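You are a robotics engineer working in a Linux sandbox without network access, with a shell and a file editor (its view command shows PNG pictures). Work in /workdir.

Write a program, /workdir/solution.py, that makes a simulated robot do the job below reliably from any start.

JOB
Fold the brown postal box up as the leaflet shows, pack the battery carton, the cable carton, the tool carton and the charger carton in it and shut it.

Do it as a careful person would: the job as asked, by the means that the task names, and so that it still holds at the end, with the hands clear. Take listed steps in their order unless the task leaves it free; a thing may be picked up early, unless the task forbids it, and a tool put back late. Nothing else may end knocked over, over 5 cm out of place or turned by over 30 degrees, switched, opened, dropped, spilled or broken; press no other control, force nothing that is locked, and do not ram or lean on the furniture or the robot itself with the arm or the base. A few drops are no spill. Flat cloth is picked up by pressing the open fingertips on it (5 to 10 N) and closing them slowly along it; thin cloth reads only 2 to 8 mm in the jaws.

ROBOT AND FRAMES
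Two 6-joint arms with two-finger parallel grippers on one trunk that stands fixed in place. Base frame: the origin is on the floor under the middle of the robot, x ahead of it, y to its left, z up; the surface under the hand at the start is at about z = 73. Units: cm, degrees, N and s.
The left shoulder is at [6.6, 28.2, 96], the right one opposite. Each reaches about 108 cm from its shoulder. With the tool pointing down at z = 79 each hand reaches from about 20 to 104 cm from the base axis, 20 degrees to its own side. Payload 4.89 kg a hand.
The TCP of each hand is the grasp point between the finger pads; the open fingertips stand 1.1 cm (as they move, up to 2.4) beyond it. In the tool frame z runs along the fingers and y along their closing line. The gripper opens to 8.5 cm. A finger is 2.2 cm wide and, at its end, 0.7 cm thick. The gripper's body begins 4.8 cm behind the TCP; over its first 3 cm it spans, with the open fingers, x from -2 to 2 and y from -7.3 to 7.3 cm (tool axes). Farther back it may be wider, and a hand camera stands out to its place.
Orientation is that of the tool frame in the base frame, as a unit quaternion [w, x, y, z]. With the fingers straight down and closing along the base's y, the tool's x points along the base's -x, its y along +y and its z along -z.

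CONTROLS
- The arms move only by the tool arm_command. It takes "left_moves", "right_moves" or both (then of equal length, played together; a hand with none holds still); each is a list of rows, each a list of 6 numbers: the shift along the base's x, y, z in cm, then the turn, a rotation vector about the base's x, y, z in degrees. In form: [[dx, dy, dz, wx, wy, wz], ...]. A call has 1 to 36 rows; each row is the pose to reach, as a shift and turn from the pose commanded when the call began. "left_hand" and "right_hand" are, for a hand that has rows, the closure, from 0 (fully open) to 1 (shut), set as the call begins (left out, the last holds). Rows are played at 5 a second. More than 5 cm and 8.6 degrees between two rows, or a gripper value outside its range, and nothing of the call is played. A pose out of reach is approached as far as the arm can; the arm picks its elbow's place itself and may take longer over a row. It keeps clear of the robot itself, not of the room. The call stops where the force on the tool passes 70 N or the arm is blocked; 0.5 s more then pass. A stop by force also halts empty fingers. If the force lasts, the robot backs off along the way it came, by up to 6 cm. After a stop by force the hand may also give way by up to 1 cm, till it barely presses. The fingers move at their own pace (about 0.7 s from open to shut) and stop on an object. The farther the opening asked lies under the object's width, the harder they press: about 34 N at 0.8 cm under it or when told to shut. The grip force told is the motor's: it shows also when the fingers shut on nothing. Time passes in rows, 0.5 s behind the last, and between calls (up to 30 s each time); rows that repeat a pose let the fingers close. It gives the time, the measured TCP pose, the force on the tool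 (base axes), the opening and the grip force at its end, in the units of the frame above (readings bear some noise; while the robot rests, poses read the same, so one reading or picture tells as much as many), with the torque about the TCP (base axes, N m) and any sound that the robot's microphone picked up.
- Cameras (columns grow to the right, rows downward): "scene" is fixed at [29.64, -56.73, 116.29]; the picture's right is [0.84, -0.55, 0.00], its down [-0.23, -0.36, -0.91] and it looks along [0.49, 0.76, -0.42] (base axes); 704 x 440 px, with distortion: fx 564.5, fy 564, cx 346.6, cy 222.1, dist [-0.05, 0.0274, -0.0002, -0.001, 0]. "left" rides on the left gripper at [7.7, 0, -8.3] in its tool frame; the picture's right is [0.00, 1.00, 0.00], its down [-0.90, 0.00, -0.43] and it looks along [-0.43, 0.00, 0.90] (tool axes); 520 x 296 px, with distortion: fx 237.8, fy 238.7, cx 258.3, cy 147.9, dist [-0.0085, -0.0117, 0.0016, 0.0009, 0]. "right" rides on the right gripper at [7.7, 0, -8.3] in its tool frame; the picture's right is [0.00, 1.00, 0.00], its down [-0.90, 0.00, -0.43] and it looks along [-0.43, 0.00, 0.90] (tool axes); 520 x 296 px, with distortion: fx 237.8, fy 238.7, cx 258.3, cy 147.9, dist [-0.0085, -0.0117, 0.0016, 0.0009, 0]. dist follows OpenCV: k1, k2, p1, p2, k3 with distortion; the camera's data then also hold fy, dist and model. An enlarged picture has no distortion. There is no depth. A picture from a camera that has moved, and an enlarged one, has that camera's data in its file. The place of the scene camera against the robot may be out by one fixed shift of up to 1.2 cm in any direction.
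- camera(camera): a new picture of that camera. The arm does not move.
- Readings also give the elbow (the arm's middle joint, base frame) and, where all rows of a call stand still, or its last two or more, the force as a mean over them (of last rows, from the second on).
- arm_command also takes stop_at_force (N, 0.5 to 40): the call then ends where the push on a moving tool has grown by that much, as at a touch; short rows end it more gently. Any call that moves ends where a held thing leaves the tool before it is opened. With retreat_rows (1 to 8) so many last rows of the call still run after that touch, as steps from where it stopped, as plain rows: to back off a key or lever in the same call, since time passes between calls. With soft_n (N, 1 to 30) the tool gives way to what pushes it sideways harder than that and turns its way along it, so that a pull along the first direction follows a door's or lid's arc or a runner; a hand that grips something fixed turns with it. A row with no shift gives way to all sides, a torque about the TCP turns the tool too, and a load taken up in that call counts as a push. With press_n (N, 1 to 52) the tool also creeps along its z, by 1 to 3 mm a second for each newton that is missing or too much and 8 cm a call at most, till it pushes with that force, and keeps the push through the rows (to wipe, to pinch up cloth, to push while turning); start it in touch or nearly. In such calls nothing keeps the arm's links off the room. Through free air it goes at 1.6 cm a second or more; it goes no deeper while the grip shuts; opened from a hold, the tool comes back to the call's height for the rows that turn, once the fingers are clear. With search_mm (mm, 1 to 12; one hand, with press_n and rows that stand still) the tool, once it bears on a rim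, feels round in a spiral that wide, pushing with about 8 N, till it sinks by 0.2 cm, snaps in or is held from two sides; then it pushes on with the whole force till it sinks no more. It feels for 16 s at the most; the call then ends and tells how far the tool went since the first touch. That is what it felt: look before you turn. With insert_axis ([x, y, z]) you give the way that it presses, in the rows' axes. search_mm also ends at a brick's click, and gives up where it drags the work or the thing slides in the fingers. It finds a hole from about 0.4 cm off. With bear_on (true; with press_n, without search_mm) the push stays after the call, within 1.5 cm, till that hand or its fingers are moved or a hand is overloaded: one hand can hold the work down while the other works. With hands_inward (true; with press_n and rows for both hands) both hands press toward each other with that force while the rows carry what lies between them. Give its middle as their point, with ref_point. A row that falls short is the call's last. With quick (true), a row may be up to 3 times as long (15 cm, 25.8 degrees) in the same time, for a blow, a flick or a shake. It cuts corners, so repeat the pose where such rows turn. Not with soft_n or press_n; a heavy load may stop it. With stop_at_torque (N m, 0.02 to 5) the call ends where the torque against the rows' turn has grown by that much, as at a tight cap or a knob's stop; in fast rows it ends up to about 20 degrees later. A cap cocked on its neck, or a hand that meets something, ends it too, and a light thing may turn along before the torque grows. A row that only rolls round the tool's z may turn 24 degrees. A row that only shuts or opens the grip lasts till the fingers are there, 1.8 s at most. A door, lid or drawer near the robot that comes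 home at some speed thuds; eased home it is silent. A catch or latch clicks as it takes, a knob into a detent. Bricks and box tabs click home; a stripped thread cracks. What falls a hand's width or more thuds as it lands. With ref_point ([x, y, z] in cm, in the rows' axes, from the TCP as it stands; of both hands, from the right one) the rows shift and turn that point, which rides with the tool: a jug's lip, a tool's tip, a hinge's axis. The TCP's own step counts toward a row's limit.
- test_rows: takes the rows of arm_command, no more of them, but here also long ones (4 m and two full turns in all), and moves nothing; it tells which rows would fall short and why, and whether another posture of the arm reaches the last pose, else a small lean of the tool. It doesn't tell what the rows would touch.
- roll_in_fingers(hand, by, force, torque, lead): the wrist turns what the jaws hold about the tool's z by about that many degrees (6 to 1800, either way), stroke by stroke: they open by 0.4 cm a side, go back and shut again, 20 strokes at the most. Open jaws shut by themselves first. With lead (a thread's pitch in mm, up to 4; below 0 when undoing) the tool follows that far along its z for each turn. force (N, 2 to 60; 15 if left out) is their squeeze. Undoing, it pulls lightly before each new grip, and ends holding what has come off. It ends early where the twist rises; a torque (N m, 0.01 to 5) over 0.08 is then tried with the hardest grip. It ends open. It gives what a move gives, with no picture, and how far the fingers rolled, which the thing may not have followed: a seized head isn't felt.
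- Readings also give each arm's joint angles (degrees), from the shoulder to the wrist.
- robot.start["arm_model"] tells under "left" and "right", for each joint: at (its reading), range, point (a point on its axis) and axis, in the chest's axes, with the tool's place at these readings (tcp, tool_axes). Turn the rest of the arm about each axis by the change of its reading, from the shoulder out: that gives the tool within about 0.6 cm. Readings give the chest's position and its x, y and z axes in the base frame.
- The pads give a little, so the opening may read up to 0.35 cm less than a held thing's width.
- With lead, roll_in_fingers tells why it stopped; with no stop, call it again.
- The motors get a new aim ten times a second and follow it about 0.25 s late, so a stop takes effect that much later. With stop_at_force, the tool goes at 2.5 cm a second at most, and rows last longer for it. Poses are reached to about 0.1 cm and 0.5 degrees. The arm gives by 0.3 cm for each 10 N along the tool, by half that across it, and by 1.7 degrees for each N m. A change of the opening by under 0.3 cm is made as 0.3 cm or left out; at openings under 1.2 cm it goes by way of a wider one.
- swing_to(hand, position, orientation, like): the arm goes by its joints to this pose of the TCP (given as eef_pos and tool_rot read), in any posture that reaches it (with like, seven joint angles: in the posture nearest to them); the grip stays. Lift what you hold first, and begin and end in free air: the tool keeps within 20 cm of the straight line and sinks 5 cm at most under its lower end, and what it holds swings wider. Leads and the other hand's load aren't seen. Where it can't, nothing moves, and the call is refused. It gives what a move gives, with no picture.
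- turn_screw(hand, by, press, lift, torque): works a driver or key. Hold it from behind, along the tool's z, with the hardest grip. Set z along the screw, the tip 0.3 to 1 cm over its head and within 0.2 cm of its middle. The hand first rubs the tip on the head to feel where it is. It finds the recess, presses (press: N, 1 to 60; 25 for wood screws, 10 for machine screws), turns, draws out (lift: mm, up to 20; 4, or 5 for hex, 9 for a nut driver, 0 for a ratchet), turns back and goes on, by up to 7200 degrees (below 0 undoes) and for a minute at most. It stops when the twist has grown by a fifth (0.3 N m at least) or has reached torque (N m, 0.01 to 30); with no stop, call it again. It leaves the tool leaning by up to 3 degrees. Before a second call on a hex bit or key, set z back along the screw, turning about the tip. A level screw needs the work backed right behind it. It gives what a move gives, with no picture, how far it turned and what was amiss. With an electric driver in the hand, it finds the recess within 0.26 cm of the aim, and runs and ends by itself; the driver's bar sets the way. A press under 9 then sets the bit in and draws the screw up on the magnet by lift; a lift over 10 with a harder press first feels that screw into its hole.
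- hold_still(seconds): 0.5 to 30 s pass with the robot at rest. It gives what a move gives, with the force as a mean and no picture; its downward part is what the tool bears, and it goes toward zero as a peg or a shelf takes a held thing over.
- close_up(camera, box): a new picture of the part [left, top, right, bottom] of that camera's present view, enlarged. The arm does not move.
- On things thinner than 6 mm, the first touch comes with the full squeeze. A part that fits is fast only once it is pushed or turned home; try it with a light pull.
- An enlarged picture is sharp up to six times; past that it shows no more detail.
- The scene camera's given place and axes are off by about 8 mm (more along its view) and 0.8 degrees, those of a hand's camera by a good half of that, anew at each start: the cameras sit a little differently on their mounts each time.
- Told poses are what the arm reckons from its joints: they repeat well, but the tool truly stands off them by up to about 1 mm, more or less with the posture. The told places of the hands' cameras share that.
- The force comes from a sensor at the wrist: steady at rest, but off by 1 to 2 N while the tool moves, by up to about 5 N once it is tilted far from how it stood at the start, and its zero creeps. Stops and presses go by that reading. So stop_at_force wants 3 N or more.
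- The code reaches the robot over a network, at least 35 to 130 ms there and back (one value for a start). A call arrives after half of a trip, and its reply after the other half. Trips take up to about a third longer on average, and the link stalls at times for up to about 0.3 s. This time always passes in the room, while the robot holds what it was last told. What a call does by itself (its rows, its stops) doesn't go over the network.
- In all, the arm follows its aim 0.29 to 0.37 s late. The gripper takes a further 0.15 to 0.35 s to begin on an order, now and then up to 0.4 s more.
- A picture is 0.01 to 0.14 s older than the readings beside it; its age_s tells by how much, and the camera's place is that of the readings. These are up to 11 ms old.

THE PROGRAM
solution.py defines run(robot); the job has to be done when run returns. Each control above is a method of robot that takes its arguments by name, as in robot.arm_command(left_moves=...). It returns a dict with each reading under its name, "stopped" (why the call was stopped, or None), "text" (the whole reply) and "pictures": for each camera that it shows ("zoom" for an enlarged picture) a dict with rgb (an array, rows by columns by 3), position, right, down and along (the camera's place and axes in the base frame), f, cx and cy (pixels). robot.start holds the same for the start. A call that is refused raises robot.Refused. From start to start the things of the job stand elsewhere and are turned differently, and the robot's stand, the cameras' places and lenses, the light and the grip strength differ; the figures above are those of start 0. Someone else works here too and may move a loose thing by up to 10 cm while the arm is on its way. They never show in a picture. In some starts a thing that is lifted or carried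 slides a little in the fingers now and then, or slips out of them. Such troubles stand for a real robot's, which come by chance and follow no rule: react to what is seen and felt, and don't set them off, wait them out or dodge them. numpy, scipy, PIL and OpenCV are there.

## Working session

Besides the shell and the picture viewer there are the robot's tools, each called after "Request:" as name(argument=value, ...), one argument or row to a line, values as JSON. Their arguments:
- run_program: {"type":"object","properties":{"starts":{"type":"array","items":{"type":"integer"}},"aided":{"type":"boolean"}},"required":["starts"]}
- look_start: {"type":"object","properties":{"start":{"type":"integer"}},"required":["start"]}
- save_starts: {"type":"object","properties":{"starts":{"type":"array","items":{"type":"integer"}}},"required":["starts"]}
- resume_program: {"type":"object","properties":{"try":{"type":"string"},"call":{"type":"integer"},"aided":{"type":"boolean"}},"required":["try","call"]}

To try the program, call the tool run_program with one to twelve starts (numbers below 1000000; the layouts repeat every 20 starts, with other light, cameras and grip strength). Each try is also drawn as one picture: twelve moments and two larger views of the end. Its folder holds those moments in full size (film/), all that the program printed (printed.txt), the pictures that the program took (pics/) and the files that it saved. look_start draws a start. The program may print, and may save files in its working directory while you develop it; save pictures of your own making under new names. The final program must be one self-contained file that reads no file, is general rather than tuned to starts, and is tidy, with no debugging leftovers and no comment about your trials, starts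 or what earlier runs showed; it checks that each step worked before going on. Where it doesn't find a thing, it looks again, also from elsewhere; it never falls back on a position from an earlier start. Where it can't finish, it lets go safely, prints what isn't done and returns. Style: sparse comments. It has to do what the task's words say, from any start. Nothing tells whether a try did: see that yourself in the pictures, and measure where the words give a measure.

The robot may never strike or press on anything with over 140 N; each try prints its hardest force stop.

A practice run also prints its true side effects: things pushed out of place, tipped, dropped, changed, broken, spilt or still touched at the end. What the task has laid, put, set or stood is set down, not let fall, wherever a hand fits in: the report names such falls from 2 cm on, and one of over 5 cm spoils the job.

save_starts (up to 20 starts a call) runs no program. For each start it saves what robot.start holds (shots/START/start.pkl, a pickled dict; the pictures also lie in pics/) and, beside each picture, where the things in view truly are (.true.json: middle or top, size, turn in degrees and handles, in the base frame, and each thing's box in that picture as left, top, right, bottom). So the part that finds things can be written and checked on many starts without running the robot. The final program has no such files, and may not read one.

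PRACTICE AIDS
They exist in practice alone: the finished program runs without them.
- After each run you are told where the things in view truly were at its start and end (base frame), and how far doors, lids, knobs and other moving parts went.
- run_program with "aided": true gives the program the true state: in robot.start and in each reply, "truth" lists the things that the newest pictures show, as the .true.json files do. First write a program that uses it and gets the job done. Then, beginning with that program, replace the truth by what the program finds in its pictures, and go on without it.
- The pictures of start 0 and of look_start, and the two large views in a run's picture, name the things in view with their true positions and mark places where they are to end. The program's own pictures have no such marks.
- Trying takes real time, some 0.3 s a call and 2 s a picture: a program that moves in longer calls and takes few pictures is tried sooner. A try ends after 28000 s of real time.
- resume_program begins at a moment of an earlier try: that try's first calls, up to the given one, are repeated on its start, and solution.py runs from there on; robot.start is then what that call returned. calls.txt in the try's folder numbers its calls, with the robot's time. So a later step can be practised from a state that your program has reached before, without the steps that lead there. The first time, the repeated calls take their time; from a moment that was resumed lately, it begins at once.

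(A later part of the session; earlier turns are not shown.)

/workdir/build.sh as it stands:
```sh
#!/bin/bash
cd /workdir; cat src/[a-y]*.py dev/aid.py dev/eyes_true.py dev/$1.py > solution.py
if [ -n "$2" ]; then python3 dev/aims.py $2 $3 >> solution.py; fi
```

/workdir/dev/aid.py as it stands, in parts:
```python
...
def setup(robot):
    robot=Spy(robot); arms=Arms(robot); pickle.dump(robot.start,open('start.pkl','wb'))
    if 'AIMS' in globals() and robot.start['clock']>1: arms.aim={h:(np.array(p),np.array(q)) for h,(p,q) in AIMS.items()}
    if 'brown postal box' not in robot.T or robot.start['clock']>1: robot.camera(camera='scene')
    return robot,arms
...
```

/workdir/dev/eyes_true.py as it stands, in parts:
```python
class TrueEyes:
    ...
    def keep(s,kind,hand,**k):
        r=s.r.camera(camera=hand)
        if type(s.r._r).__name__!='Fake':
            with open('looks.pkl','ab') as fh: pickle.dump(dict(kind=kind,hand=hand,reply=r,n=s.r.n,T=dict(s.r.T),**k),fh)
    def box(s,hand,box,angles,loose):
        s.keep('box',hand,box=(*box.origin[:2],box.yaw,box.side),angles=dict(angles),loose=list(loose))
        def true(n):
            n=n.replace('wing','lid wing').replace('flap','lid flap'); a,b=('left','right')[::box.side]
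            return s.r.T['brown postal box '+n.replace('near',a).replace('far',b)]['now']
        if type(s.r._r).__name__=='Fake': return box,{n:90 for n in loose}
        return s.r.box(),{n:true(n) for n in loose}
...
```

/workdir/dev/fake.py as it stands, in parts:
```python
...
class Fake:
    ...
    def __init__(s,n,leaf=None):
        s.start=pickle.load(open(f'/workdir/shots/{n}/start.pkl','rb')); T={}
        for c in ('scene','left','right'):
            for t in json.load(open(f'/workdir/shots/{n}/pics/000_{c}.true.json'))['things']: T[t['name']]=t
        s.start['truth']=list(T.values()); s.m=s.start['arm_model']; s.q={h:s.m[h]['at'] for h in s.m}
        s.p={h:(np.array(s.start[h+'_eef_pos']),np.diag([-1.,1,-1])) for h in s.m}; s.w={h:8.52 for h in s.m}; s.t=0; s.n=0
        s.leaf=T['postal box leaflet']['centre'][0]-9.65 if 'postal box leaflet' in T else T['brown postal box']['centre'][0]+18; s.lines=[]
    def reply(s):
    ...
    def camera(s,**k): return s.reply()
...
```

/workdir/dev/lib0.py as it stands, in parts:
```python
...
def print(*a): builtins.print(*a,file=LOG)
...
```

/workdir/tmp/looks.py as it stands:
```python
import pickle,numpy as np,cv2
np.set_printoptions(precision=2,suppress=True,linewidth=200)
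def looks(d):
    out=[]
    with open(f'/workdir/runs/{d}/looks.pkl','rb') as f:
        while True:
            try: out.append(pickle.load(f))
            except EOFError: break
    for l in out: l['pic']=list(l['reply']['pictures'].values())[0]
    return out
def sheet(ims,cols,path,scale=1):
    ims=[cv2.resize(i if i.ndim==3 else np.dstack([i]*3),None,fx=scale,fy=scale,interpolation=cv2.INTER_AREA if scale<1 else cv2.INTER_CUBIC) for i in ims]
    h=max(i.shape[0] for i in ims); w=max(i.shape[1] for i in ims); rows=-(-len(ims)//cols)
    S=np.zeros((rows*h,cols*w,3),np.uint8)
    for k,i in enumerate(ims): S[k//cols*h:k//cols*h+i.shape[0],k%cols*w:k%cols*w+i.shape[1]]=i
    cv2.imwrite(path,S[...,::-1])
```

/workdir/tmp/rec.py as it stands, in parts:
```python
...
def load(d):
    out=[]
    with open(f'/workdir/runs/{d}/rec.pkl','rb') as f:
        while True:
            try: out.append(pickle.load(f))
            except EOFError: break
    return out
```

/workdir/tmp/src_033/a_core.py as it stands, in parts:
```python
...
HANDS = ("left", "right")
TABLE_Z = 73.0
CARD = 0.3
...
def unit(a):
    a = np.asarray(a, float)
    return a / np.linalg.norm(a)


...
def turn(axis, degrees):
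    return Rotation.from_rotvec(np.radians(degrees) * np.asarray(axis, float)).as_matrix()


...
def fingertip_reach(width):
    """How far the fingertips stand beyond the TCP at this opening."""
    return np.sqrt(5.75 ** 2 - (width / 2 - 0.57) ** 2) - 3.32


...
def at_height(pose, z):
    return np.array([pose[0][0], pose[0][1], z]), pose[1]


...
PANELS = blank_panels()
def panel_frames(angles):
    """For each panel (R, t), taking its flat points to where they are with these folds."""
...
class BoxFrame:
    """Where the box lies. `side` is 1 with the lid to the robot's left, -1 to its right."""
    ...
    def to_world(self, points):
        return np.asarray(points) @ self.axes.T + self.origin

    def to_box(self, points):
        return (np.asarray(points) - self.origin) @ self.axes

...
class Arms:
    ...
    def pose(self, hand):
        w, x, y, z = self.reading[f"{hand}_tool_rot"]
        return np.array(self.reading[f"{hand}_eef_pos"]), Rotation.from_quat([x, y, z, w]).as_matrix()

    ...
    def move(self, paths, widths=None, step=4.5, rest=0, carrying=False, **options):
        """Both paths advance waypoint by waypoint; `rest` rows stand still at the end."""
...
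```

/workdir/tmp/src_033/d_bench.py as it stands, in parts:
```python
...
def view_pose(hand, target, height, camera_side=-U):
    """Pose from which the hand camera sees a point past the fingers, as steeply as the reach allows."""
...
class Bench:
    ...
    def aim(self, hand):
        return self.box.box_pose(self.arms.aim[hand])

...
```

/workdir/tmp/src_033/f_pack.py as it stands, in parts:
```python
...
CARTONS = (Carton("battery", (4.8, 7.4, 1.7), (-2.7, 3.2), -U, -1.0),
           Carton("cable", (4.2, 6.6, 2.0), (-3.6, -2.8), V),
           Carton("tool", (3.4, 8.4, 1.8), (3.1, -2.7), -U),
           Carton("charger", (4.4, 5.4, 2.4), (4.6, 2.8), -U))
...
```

View /workdir/tmp/a.png

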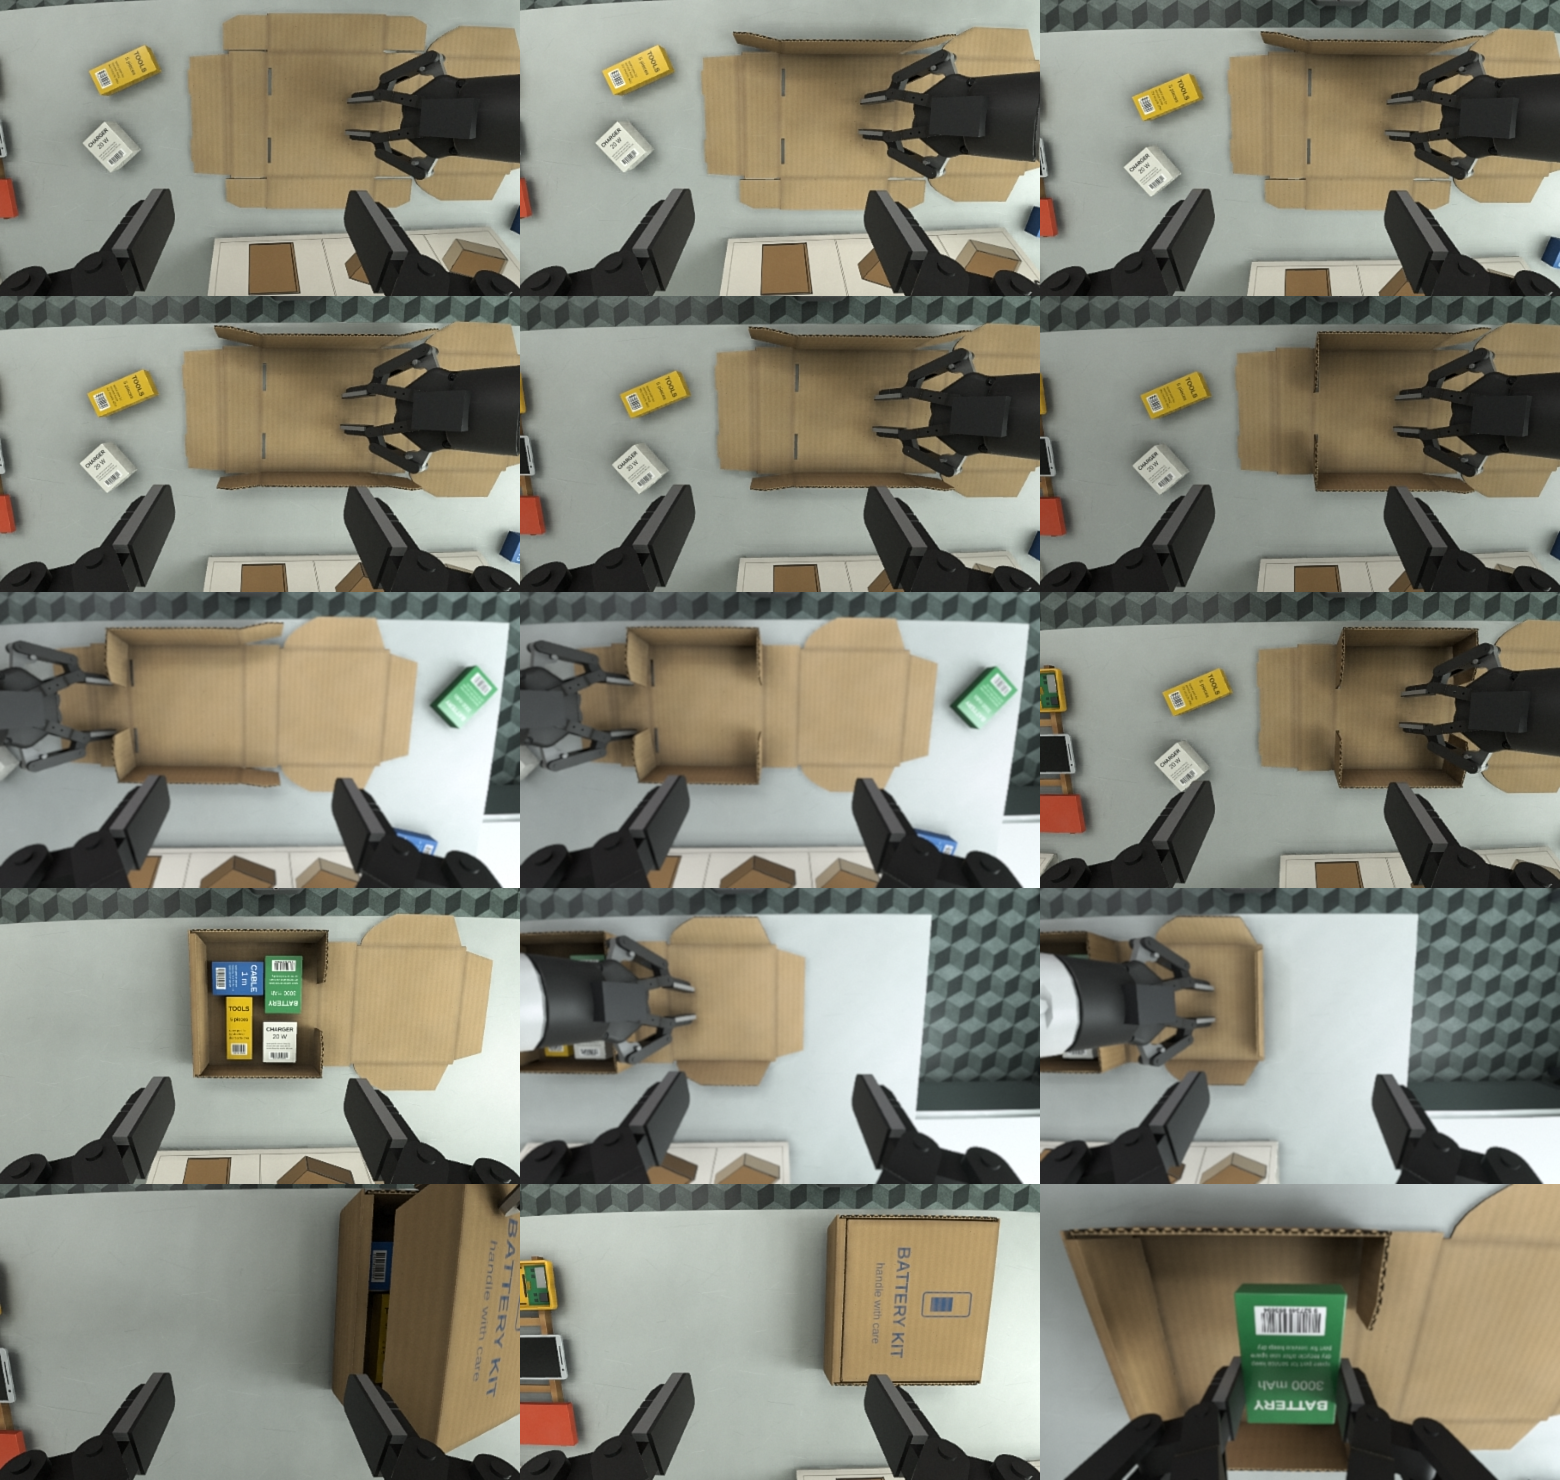

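```bash
cd /workdir; cat > src/b_sight.py <<'E'


def hand_spheres(width):
    """Spheres (x, y, z, radius) in the tool frame that cover a hand and its wrist."""
    tip, half = fingertip_reach(width), width / 2
    finger = [(half + 0.4, tip - 0.5, 1.3), (half + 0.5, tip - 1.8, 1.4), (half + 0.8, tip - 3.3, 1.7),
              (half + 1.4, tip - 5.2, 2.2), (half / 2 + 2.6, -5.8, 2.6)]
    return np.array([(0, side * y, z, radius) for y, z, radius in finger for side in (-1, 1)]
                    + [(0, 0, -8.8, 4.5), (0, 0, -12.5, 4.8), (8.1, 0, -10, 3.3), (-3.5, 0, -11, 3.3),
                       (0, 0, -17, 5), (0, 0, -22, 6), (0, 0, -27, 6.5)])


class Picture:
    """A picture with its camera. Card is told from the grey table by its warmth, log(red / blue)."""

    def __init__(self, data, hand=None, hands=()):
        self.hand, self.data = hand, data
        self.focal = np.array([data["f"], data.get("fy", data["f"])])
        self.centre = np.array([data["cx"], data["cy"]])
        self.dist = np.asarray(data.get("dist", np.zeros(5)), float)
        self.mount(np.zeros(6))
        self.rgb = cv2.GaussianBlur(data["rgb"].astype(np.float32), (0, 0), 0.7)
        red, green, blue = np.moveaxis(np.log(self.rgb + 6), 2, 0)
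        self.warmth, self.greenness, self.light = red - blue, green - (red + blue) / 2, (red + green + blue) / 3
        self.seen = np.ones(red.shape, np.float32)
        rays = self.rays(np.dstack(np.meshgrid(np.arange(red.shape[1]), np.arange(red.shape[0]))))
        for name, (position, axes), width in hands:
            for *centre, radius in hand_spheres(width)[:10 if name == hand else None]:
                to = position + axes @ centre - self.position
                self.seen[rays @ to > np.sqrt(max(to @ to - (radius + 0.25) ** 2, 0))] = 0

    def mount(self, error):
        """Sets how far the camera sits off its told place: a shift and a turn in its own axes."""
        told = np.column_stack([self.data[key] for key in ("right", "down", "along")])
        self.position, self.axes = self.data["position"] + told @ error[:3], told @ turn(error[3:], 1)

    def _distorted(self, xy):
        k1, k2, p1, p2, k3 = self.dist
        x, y = xy[..., 0], xy[..., 1]
        r2 = np.minimum(x * x + y * y, 2.0)
        gain = 1 + r2 * (k1 + r2 * (k2 + r2 * k3))
        return np.stack([x * gain + 2 * p1 * x * y + p2 * (r2 + 2 * x * x),
                         y * gain + 2 * p2 * x * y + p1 * (r2 + 2 * y * y)], -1)

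    def pixels(self, points):
        local = (points - self.position) @ self.axes
        return self._distorted(np.clip(local[..., :2] / np.maximum(local[..., 2:], 0.5), -30, 30)) * self.focal + self.centre

    def rays(self, pixels):
        xy = seen = (pixels - self.centre) / self.focal
        for _ in range(6):
            xy = xy + seen - self._distorted(xy)
        rays = np.concatenate([xy, np.ones_like(xy[..., :1])], -1) @ self.axes.T
        return rays / np.linalg.norm(rays, axis=-1, keepdims=True)

    def cast(self, points, z):
        """Where the lines of sight through the points meet a level plane."""
        sight = points - self.position
        return self.position + sight * (z - self.position[2]) / sight[..., 2:]

    @staticmethod
    def sample(layer, pixels):
        flat = pixels.astype(np.float32).reshape(len(pixels), -1, 2)
        return cv2.remap(layer, flat, None, cv2.INTER_LINEAR).reshape(pixels.shape[:-1] + layer.shape[2:])
E
cat > tmp/lib.py <<'E'
import glob,json,pickle,sys,time
from looks import *
for f in sorted(glob.glob('/workdir/src/[a-y]*.py')): exec(compile(open(f).read(),f,'exec'))
def shot(n):
    st=pickle.load(open(f'/workdir/shots/{n}/start.pkl','rb')); T={}
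    for f in glob.glob(f'/workdir/shots/{n}/pics/*.true.json'):
        t=json.load(open(f)); t=t['things'] if isinstance(t,dict) else t
        T.update({x['name']:x for x in t})
    return st,T
def tbox(T):
    b=T['brown postal box']; return BoxFrame(*b['centre'][:2],(b['yaw']+90)%180-90,1 if abs(b['yaw'])<90 else -1)
def hands_of(r):
    return [(h,(np.array(r[h+'_eef_pos']),Rotation.from_quat(np.roll(r[h+'_tool_rot'],-1)).as_matrix()),r[h+'_grip_width']) for h in HANDS]
def run_looks(d):
    from rec import load
    R={n:r for n,_,_,r in load(d) if 'left_eef_pos' in r}; L=looks(d)
    for l in L:
        l['r']=R[max(n for n in R if n<l['n'])]; l['P']=Picture(l['pic'],l['hand'],hands_of(l['r']))
    return L
E
cd tmp; python3 - <<'E'
from lib import *
for n in range(20):
    st,T=shot(n); b=tbox(T); out=f'{n:2d}'
    for h in HANDS:
        P=Picture(st['pictures'][h],h,hands_of(st)); m=np.zeros(P.seen.shape,np.uint8)
        for p in PANELS.values(): cv2.fillPoly(m,[P.pixels(b.to_world(p.outline)).round().astype(np.int32)],1)
        ins=(cv2.erode(m,np.ones((15,15)))>0)&(P.seen>0); ring=(cv2.dilate(m,np.ones((31,31)))>cv2.dilate(m,np.ones((17,17))))&(P.seen>0)
        if ins.sum()>300: out+=' | card w%s g%.2f tab w%s g%.2f'%(np.percentile(P.warmth[ins],[2,50,98]),np.median(P.greenness[ins]),np.percentile(P.warmth[ring],[20,50,80]),np.median(P.greenness[ring]))
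    print(out)
E
```

```text
 0 | card w[0.42 0.47 0.51] g0.06 tab w[0.01 0.02 0.06] g0.03 | card w[0.37 0.43 0.47] g0.07 tab w[-0.05 -0.03 -0.01] g0.04
 1 | card w[0.49 0.58 0.62] g0.09 tab w[0.06 0.14 0.15] g0.06 | card w[0.48 0.55 0.6 ] g0.10 tab w[0.1  0.13 0.14] g0.07
 2 | card w[0.41 0.44 0.47] g0.08 tab w[-0.01 -0.    0.08] g0.05 | card w[0.39 0.43 0.45] g0.09 tab w[-0.04 -0.02  0.06] g0.05
 3 | card w[0.62 0.66 0.69] g0.05 tab w[0.19 0.2  0.3 ] g0.02 | card w[0.48 0.52 0.55] g0.09 tab w[0.07 0.08 0.17] g0.05
 4 | card w[0.43 0.47 0.49] g0.09 tab w[-0.01  0.02  0.04] g0.05 | card w[0.31 0.36 0.39] g0.09 tab w[-0.12 -0.1  -0.08] g0.05
 5 | card w[0.39 0.43 0.45] g0.07 tab w[-0.03 -0.02  0.07] g0.03 | card w[0.4  0.44 0.47] g0.08 tab w[0.   0.01 0.03] g0.04
 6 | card w[0.51 0.56 0.59] g0.08 tab w[0.09 0.1  0.13] g0.04 | card w[0.47 0.53 0.57] g0.07 tab w[0.05 0.06 0.09] g0.04
 7 | card w[0.39 0.42 0.44] g0.07 tab w[-0.07 -0.02 -0.01] g0.04 | card w[0.13 0.37 0.39] g0.06 tab w[-0.08 -0.07 -0.07] g0.03
 8 | card w[0.47 0.52 0.56] g0.10 tab w[0.03 0.05 0.09] g0.06 | card w[0.41 0.44 0.48] g0.08 tab w[-0.02 -0.01  0.  ] g0.05
 9 | card w[0.38 0.41 0.44] g0.08 tab w[-0.04 -0.04 -0.03] g0.04 | card w[0.45 0.48 0.51] g0.08 tab w[0.06 0.14 0.16] g0.04
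10 | card w[0.36 0.39 0.42] g0.07 tab w[-0.05 -0.04 -0.03] g0.03 | card w[0.4  0.43 0.45] g0.09 tab w[-0.    0.    0.01] g0.05
11 | card w[0.23 0.26 0.28] g0.07 tab w[-0.2  -0.19 -0.18] g0.04 | card w[0.32 0.35 0.37] g0.05 tab w[-0.1  -0.1  -0.05] g0.02
12 | card w[0.37 0.4  0.43] g0.08 tab w[-0.03 -0.03 -0.02] g0.04 | card w[0.4  0.45 0.47] g0.08 tab w[0.01 0.02 0.02] g0.03
13 | card w[0.45 0.48 0.52] g0.06 tab w[0.03 0.03 0.11] g0.03 | card w[0.37 0.42 0.45] g0.07 tab w[-0.03 -0.02  0.07] g0.04
14 | card w[0.38 0.43 0.47] g0.08 tab w[-0.02 -0.01  0.01] g0.04 | card w[0.39 0.44 0.47] g0.09 tab w[-0.01 -0.    0.01] g0.05
15 | card w[0.44 0.49 0.53] g0.10 tab w[0.02 0.06 0.13] g0.05 | card w[0.53 0.57 0.61] g0.11 tab w[0.11 0.12 0.13] g0.06
16 | card w[0.33 0.37 0.39] g0.09 tab w[-0.08 -0.08 -0.07] g0.05 | card w[0.33 0.37 0.4 ] g0.08 tab w[-0.06 -0.05 -0.  ] g0.04
17 | card w[0.36 0.39 0.41] g0.07 tab w[-0.05 -0.05 -0.03] g0.03 | card w[0.37 0.41 0.43] g0.08 tab w[-0.03 -0.02  0.07] g0.04
18 | card w[0.36 0.39 0.42] g0.05 tab w[-0.05 -0.05 -0.04] g0.02 | card w[0.3  0.33 0.36] g0.06 tab w[-0.11 -0.11 -0.1 ] g0.02
19 | card w[0.41 0.44 0.46] g0.07 tab w[-0.01 -0.01 -0.  ] g0.03 | card w[0.38 0.41 0.43] g0.09 tab w[-0.03 -0.02 -0.02] g0.04
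```

```bash
cd /workdir; python3 - <<'E'
s=open('src/b_sight.py').read()
s=s.replace('''        self.seen = np.ones''','''        self.balance(grey)
        self.seen = np.ones''').replace("def __init__(self, data, hand=None, hands=()):","def __init__(self, data, hand, hands, grey=None):")
s=s.replace('''    def mount(self''','''    def balance(self, grey):
        if grey is None:
            counts = np.histogram(self.warmth[self.light > 4], 120, (-0.35, 0.85))[0]
            counts = np.convolve(counts, np.hanning(11), "same")
            warmth = -0.345 + 0.01 * np.argmax(counts[:-44] * counts[44:])
            grey = warmth, np.median(self.greenness[abs(self.warmth - warmth - CARD_WARMTH) < 0.05]) - 0.035
        self.grey = grey
        self.warmth -= grey[0]
        self.greenness -= grey[1]
        self.brown = self.rgb[..., 0] + 6 - np.float32(np.exp(grey[0])) * (self.rgb[..., 2] + 6)
        self.card = (np.clip((self.warmth - 0.25) / 0.08, -1, 1)
                     * ((abs(self.warmth - 0.25) < 0.6) & (abs(self.greenness) < 0.17)))

    def mount(self''')
s=s.replace("\n\ndef hand_spheres","\n\nCARD_WARMTH = 0.44\n\n\ndef hand_spheres",1)
s+='''

def along_outline(outline, spacing=0.5):
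    """Evenly spaced points on a polygon, clear of its corners, and the direction of the edge at each."""
    points, tangents = [], []
    for a, b in zip(outline, np.roll(outline, -1, 0)):
        count = max(round(np.linalg.norm(b - a) / spacing), 1)
        points += [a + (b - a) * (k + 0.5) / count for k in range(count)]
        tangents += [unit(b - a)] * count
    return np.array(points), np.array(tangents)


class BoxModel:
    """The box as a picture shows it, for a frame and the angles of its folds."""
    FACES = (-CARD / 2 * Z, CARD / 2 * Z)

    def __init__(self):
        parts = [(i, *along_outline(panel.outline + face)) for i, panel in enumerate(PANELS.values())
                 for face in self.FACES]
        self.panel = np.concatenate([[i] * len(points) for i, points, _ in parts])
        self.points, self.tangents = (np.concatenate([part[k] for part in parts]) for k in (1, 2))

    def place(self, box, angles, index=slice(None), ahead=0.0):
        rots, shifts = (np.array(a)[self.panel[index]] for a in zip(*panel_frames(angles).values()))
        return box.to_world(np.einsum("nij,nj->ni", rots, self.points[index] + ahead * self.tangents[index]) + shifts)

    def draw(self, shape, project, box, angles):
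        mask = np.zeros(shape, np.uint8)
        for name, (rot, shift) in panel_frames(angles).items():
            a, b = (np.int32(16 * project(box.to_world((PANELS[name].outline + face) @ rot.T + shift)))
                    for face in self.FACES)
            for polygon in [a, b, *np.stack([a, b, np.roll(b, 1, 0), np.roll(a, 1, 0)], 1)]:
                cv2.fillPoly(mask, [polygon], 1, shift=4)
        return mask.astype(np.float32)

    def matches(self, picture, box, angles, reach):
        """Pairs the model's outline with the card's edges nearby: (samples, pixels, normals, share found)."""
        mask = self.draw(np.multiply(picture.seen.shape, 2), lambda p: 2 * picture.pixels(p), box, angles)
        pixels = picture.pixels(self.place(box, angles))
        normals = (picture.pixels(self.place(box, angles, ahead=0.1)) - pixels) @ [[0, 1], [-1, 0]]
        normals /= np.linalg.norm(normals, axis=1, keepdims=True) + 1e-9
        normals[picture.sample(mask, 2 * (pixels + 1.5 * normals)) > 0.5] *= -1

        def across(layer, offsets, scale=1):
            return picture.sample(layer, scale * (pixels[:, None] + normals[:, None] * np.asarray(offsets)[:, None]))

        offsets = np.arange(-reach - 3, reach + 3.1, 0.5)
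        outline = (across(mask, [0.9, 2, 3, 4], 2).max(1) < 0.5) & (across(picture.seen, [-4, 0, 4]).min(1) > 0.9)
        brown, card, seen = (across(layer, offsets) for layer in (picture.brown, picture.card, picture.seen))
        fall = brown[:, 4:-8] - brown[:, 8:-4]
        edge = (card[:, :-12] > 0.3) & (card[:, 12:] < -0.3) & (seen[:, :-12] > 0.9) & (seen[:, 12:] > 0.9)
        edge[:, 1:-1] &= (fall[:, 1:-1] >= fall[:, :-2]) & (fall[:, 1:-1] > fall[:, 2:])
        edge[:, [0, -1]] = False
        index = np.flatnonzero(outline & edge.any(1))
        best = np.where(edge, fall, -np.inf)[index].argmax(1)
        before, peak, after = (fall[index, best + k] for k in (-1, 0, 1))
        offset = offsets[best + 6] + 0.25 * (after - before) / (2 * peak - before - after)
        return index, pixels[index] + offset[:, None] * normals[index], normals[index], outline.sum()

    def search(self, pictures, box, angles, span, yaws, sides):
        """The frame, within `span` of the given one, whose outline covers most card and least table."""
        cell, half = 0.6, 62
        cells = int(span / cell) + half
        grid = box.origin + cell * np.dstack([*np.meshgrid(*[np.arange(-cells, cells + 1)] * 2), np.zeros([2 * cells + 1] * 2)])
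        maps = [picture.sample(picture.card * picture.seen, picture.pixels(grid)) for picture in pictures]
        best = -np.inf, box
        for side in sides:
            for yaw in yaws:
                frame = BoxFrame(*box.origin[:2], yaw, side)
                score = sum(cv2.matchTemplate(card, self.draw(
                    [2 * half + 1] * 2, lambda p: (picture.cast(p, TABLE_Z) - box.origin)[:, :2] / cell + half,
                    frame, angles), cv2.TM_CCORR) for picture, card in zip(pictures, maps))
                _, top, _, place = cv2.minMaxLoc(score)
                if top > best[0]:
                    best = top, BoxFrame(*(box.origin[:2] + cell * (np.array(place) + half - cells)), yaw, side)
        return best[1]

    def fit(self, pictures, box, angles, loose=(), mounts=None, reaches=(6, 3, 2)):
        """Refines the frame and the loose angles, and with `mounts` also how the cameras sit.

        Also gives the share of the outline in view that lies on an edge of card.
        """
        hands, angles = list(mounts or ()), dict(angles)
        expected = np.r_[box.origin[:2], box.yaw, [angles.get(name, 0) for name in loose], np.zeros(6 * len(hands))]
        spread = np.r_[1, 1, 3, [6] * len(loose), [0.15, 0.15, 0.2, 0.2, 0.2, 0.2] * len(hands)]
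        state = np.r_[expected[:3 + len(loose)], *(mounts[hand] for hand in hands)]

        def apply(x):
            angles.update(zip(loose, x[3:]))
            for hand, error in zip(hands, x[3 + len(loose):].reshape(-1, 6)):
                mounts[hand] = error
            for picture in pictures if hands else ():
                picture.mount(mounts[picture.hand])
            return BoxFrame(*x[:3], box.side)

        def misses(x):
            frame = apply(x)
            return np.concatenate([((picture.pixels(self.place(frame, angles, index)) - pixels) * normals).sum(1)
                                   for picture, (index, pixels, normals, _) in zip(pictures, found)])

        for reach in reaches:
            frame = apply(state)
            found = [self.matches(picture, frame, angles, reach) for picture in pictures]
            state = least_squares(lambda x: np.r_[misses(x), np.repeat((x - expected) / spread / 4, 16)], state,
                                  loss="soft_l1", f_scale=0.25 * reach, x_scale=spread, ftol=1e-4).x
        share = (abs(misses(state)) < 1.5).sum() / (sum(match[3] for match in found) + 10)
        self.debug = found, misses(state)
        return apply(state), angles, share
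'''
open('src/b_sight.py','w').write(s)
E
cd tmp; cat > cal.py <<'E'
from lib import *
M=BoxModel(); ims=[]
for d in sys.argv[1:]:
    L=run_looks(d); S=[l for l in L if l['kind']=='survey']; P=[l['P'] for l in S]; tb=tbox(S[-1]['T'])
    for h in HANDS: print(h,np.percentile([l['P'].grey[0] for l in L if l['hand']==h],[0,10,50,90,100]))
    t=time.time(); b=M.search(P[:2],BoxFrame(62,0,0,1),{},36,range(-60,61,4),(1,-1)); t1=time.time()
    mounts={h:np.zeros(6) for h in HANDS}
    b2,_,share=M.fit(P,b,{},(),mounts,(10,6,3,2))
    print(d,'true',tb.origin[:2],tb.yaw,'coarse',b.origin[:2],b.yaw,b.side,'fine',b2.origin[:2],'%.2f share %.2f rms %.2f'%(b2.yaw,share,M.debug[1].std()),mounts,'t %.1f %.1f'%(t1-t,time.time()-t1))
    u,v=np.meshgrid(np.arange(-15,15,.035),np.arange(-20,34,.035),indexing='ij'); G=b2.to_world(np.dstack([u,v,0*u+.3])); acc=0;W=0
    for p in P[2:]:
        px=p.pixels(G); w=p.sample(p.seen,px); acc=acc+p.sample(p.data['rgb'].astype(np.float32),px)*w[...,None]; W=W+w
    ims.append((acc,W))
im=(sum(a for a,w in ims)/np.maximum(sum(w for a,w in ims),1e-3)[...,None]).astype(np.uint8)
for p in PANELS.values(): cv2.polylines(im,[np.int32(16*((p.outline[:,[1,0]]+[20,15])/.035))],True,(0,0,255),1,cv2.LINE_AA,4)
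sheet([im],1,'a.png')
E
python3 cal.py 029_start0 029_start2 029_start5 029_start10
```

```text
left [0.02 0.02 0.03 0.04 0.05]
right [-0.03 -0.03 -0.03 -0.02  0.05]
029_start0 true [67.1 10.6] 28.0 coarse [66.8 11.4] 28 1 fine [67.08 10.66] 28.55 share 0.99 rms 0.39 {'left': array([-0.01, -0.23, -0.44, -0.43,  0.37, -0.38]), 'right': array([-0.27,  0.05,  0.88, -0.36, -0.8 , -0.13])} t 0.4 1.6
left [-0.   -0.    0.01  0.01  0.01]
right [-0.03 -0.03 -0.02 -0.01 -0.01]
029_start2 true [54.4 18. ] 6.0 coarse [54.2 18. ] 8 -1 fine [54.34 17.86] 5.37 share 0.99 rms 0.38 {'left': array([-0.19,  0.34, -0.39, -0.28, -0.17,  0.67]), 'right': array([-0.23, -0.12, -0.33,  0.26,  0.03,  0.01])} t 0.4 1.6
left [-0.03 -0.03 -0.02 -0.01 -0.01]
right [-0.    0.01  0.01  0.03  0.03]
029_start5 true [52.5 -5.9] 14.0 coarse [52.4 -6. ] 16 1 fine [52.49 -5.92] 13.93 share 0.99 rms 0.39 {'left': array([-0.18, -0.05,  1.26, -0.31,  0.02,  0.16]), 'right': array([ 0.15, -0.17,  0.42, -0.04,  0.14, -0.25])} t 0.4 1.5
left [-0.06 -0.05 -0.04 -0.04 -0.03]
right [-0.01 -0.01  0.01  0.02  0.09]
029_start10 true [71.2 -7.6] -2.0 coarse [71.  -7.8] 0 1 fine [71.25 -7.51] -1.60 share 0.99 rms 0.43 {'left': array([ 0.36,  0.32, -0.48, -0.15,  0.06, -0.68]), 'right': array([-0.12,  0.  ,  0.27, -0.41,  0.2 , -0.29])} t 0.4 1.5
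```

View /workdir/tmp/a.png

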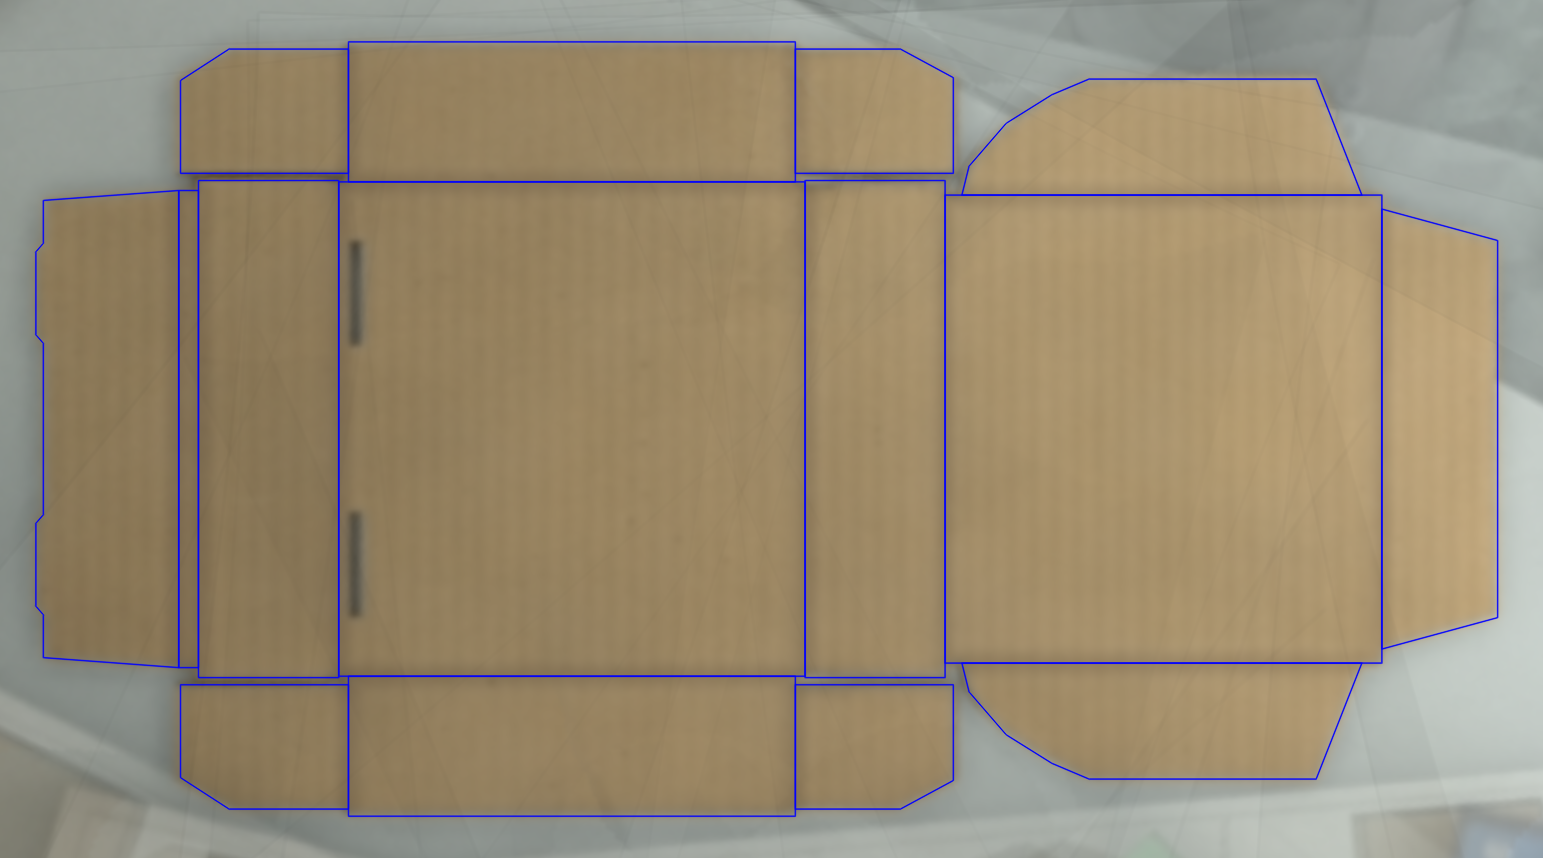

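```bash
cd /workdir/tmp; cat > lay.py <<'E'
from lib import *
ims=[]
for n in range(20):
    st,T=shot(n); b=tbox(T); s=3.0
    x,y=np.meshgrid(np.arange(112,28,-1/s),np.arange(62,-66,-1/s),indexing='ij'); G=np.dstack([x,y,0*x+73])
    P=Picture(st['pictures']['scene'],'scene',[]); im=P.sample(P.data['rgb'],P.pixels(G)).copy()
    def poly(p,c): cv2.polylines(im,[np.int32(16*s*np.c_[62-p[:,1],112-p[:,0]])],True,c,1,cv2.LINE_AA,4)
    out=f'{n:2d}'
    if 'postal box leaflet' in T:
        L=T['postal box leaflet']; F=BoxFrame(*L['centre'][:2],L['yaw']+90,1); poly(F.to_world([[-9.65,-21,0],[9.65,-21,0],[9.65,21,0],[-9.65,21,0]]),(255,0,0))
        g=BoxFrame(*F.to_world([-9.65-19.05,F.to_box(b.to_world([0,7,0]))[1]-7*b.side,0])[:2],F.yaw,b.side)
        for p in PANELS.values(): poly(g.to_world(p.outline),(0,255,255))
        out+=' L %.1f %.1f %d'%(*L['centre'][:2],F.yaw)
        for c in CARTONS:
            t=T.get(c.name+' carton')
            if t:
                C=BoxFrame(*t['centre'][:2],t['yaw'],1); poly(C.to_world(np.array([[-1,-1,0],[1,-1,0],[1,1,0],[-1,1,0]])*c.size/2),(255,0,255)); out+=' %s %.0f,%.0f'%(c.name[:2],*(F.to_box(t['centre'])[:2]+[9.65,0]))
    print(out); cv2.putText(im,str(n),(5,20),0,.7,(255,255,0),2); ims.append(im)
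sheet(ims,4,'a.png')
E
python3 lay.py
```

```text
 0
 1
 2 L 79.0 1.5 1 ba -26,42 ca -13,41 to -21,-24 ch -9,-34
 3
 4
 5 L 78.4 1.0 0 ba -23,33 ca -7,33 to -24,-41 ch -2,-29
 6
 7
 8 L 88.3 8.0 3 ba -20,30 ca -10,32 to -19,-42 ch -31,-28
 9
10
11 L 79.0 0.7 1 ba -27,40 ca -0,40 to -19,-33 ch -6,-22
12
13 L 78.9 -0.6 1 ba -13,29 ca 0,30 to -20,-38 ch -29,-31
14
15
16 L 83.5 -12.0 -2 ba -22,35 ca -9,33 to -7,-32 ch -22,-36
17
18
19
```

View /workdir/tmp/a.png

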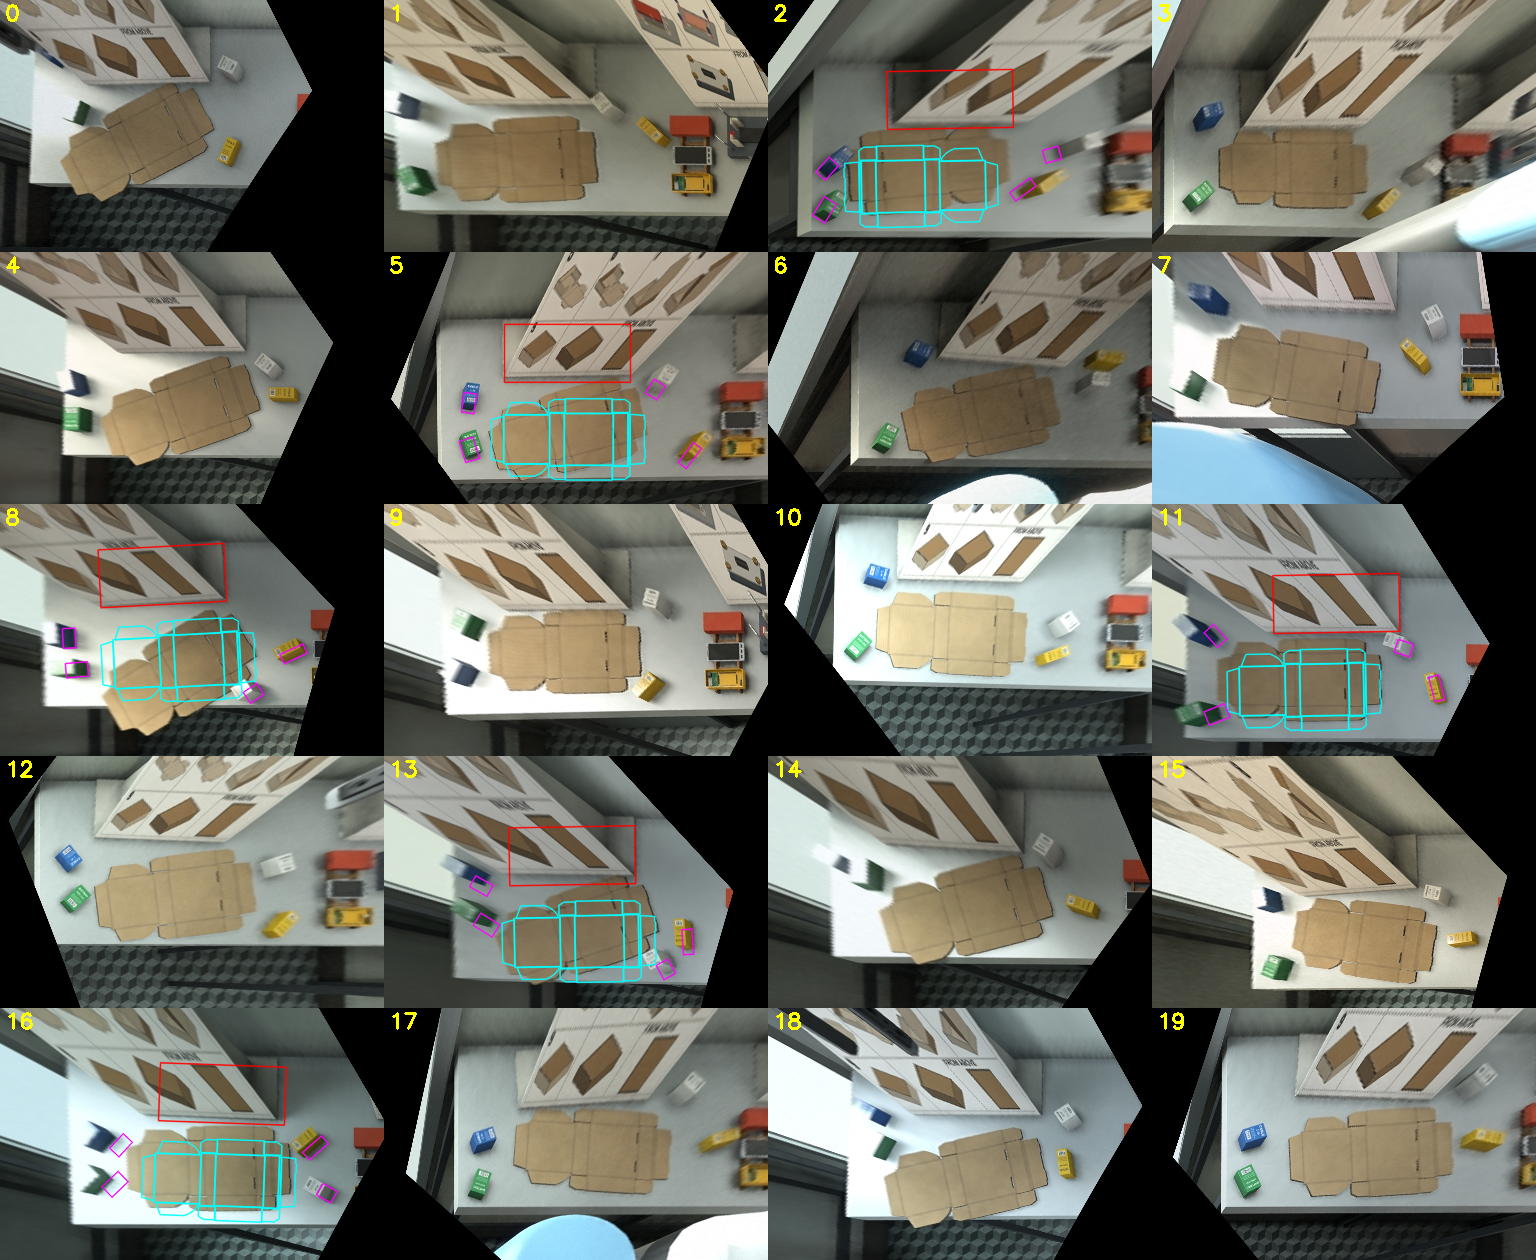

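```bash
cd /workdir; sed -i 's/\[0.15, 0.15, 0.2, 0.2, 0.2, 0.2\]/[0.12, 0.12, 0.3, 0.2, 0.2, 0.2]/' src/b_sight.py
cat > dev/t18.py <<'E'
def main(robot):
    robot,arms=setup(robot); eyes=TrueEyes(robot)
    arms.move({h:[at_height(arms.aim[h],112),view_pose(h,np.array([60,27*s,73]),55)] for h,s in zip(HANDS,(1,-1))},rest=2)
    P=[Picture(eyes.keep('survey',h),h,[(k,arms.pose(k),arms.width(k)) for k in HANDS]) for h in HANDS]
    c=BoxModel().search(P,BoxFrame(62,0,0,1),{},36,range(-60,61,4),(1,-1)).to_world([0,7,0])
    for a,z in ((70,42),(0,34),(-70,38)):
        arms.move({h:[view_pose(h,c+[0,19*s,0],z,turn(Z,a)@-U)] for h,s in zip(HANDS,(1,-1))},rest=2)
        for h in HANDS: eyes.keep('survey',h)
        robot.state('view')
E
python3 - <<'E'
s=open('/workdir/dev/eyes_true.py').read()
s=s.replace("T=dict(s.r.T),**k),fh)\n","T=dict(s.r.T),**k),fh)\n            return r['pictures'][hand]\n")
open('/workdir/dev/eyes_true.py','w').write(s)
E
./build.sh t18
```

```text
(no output)
```

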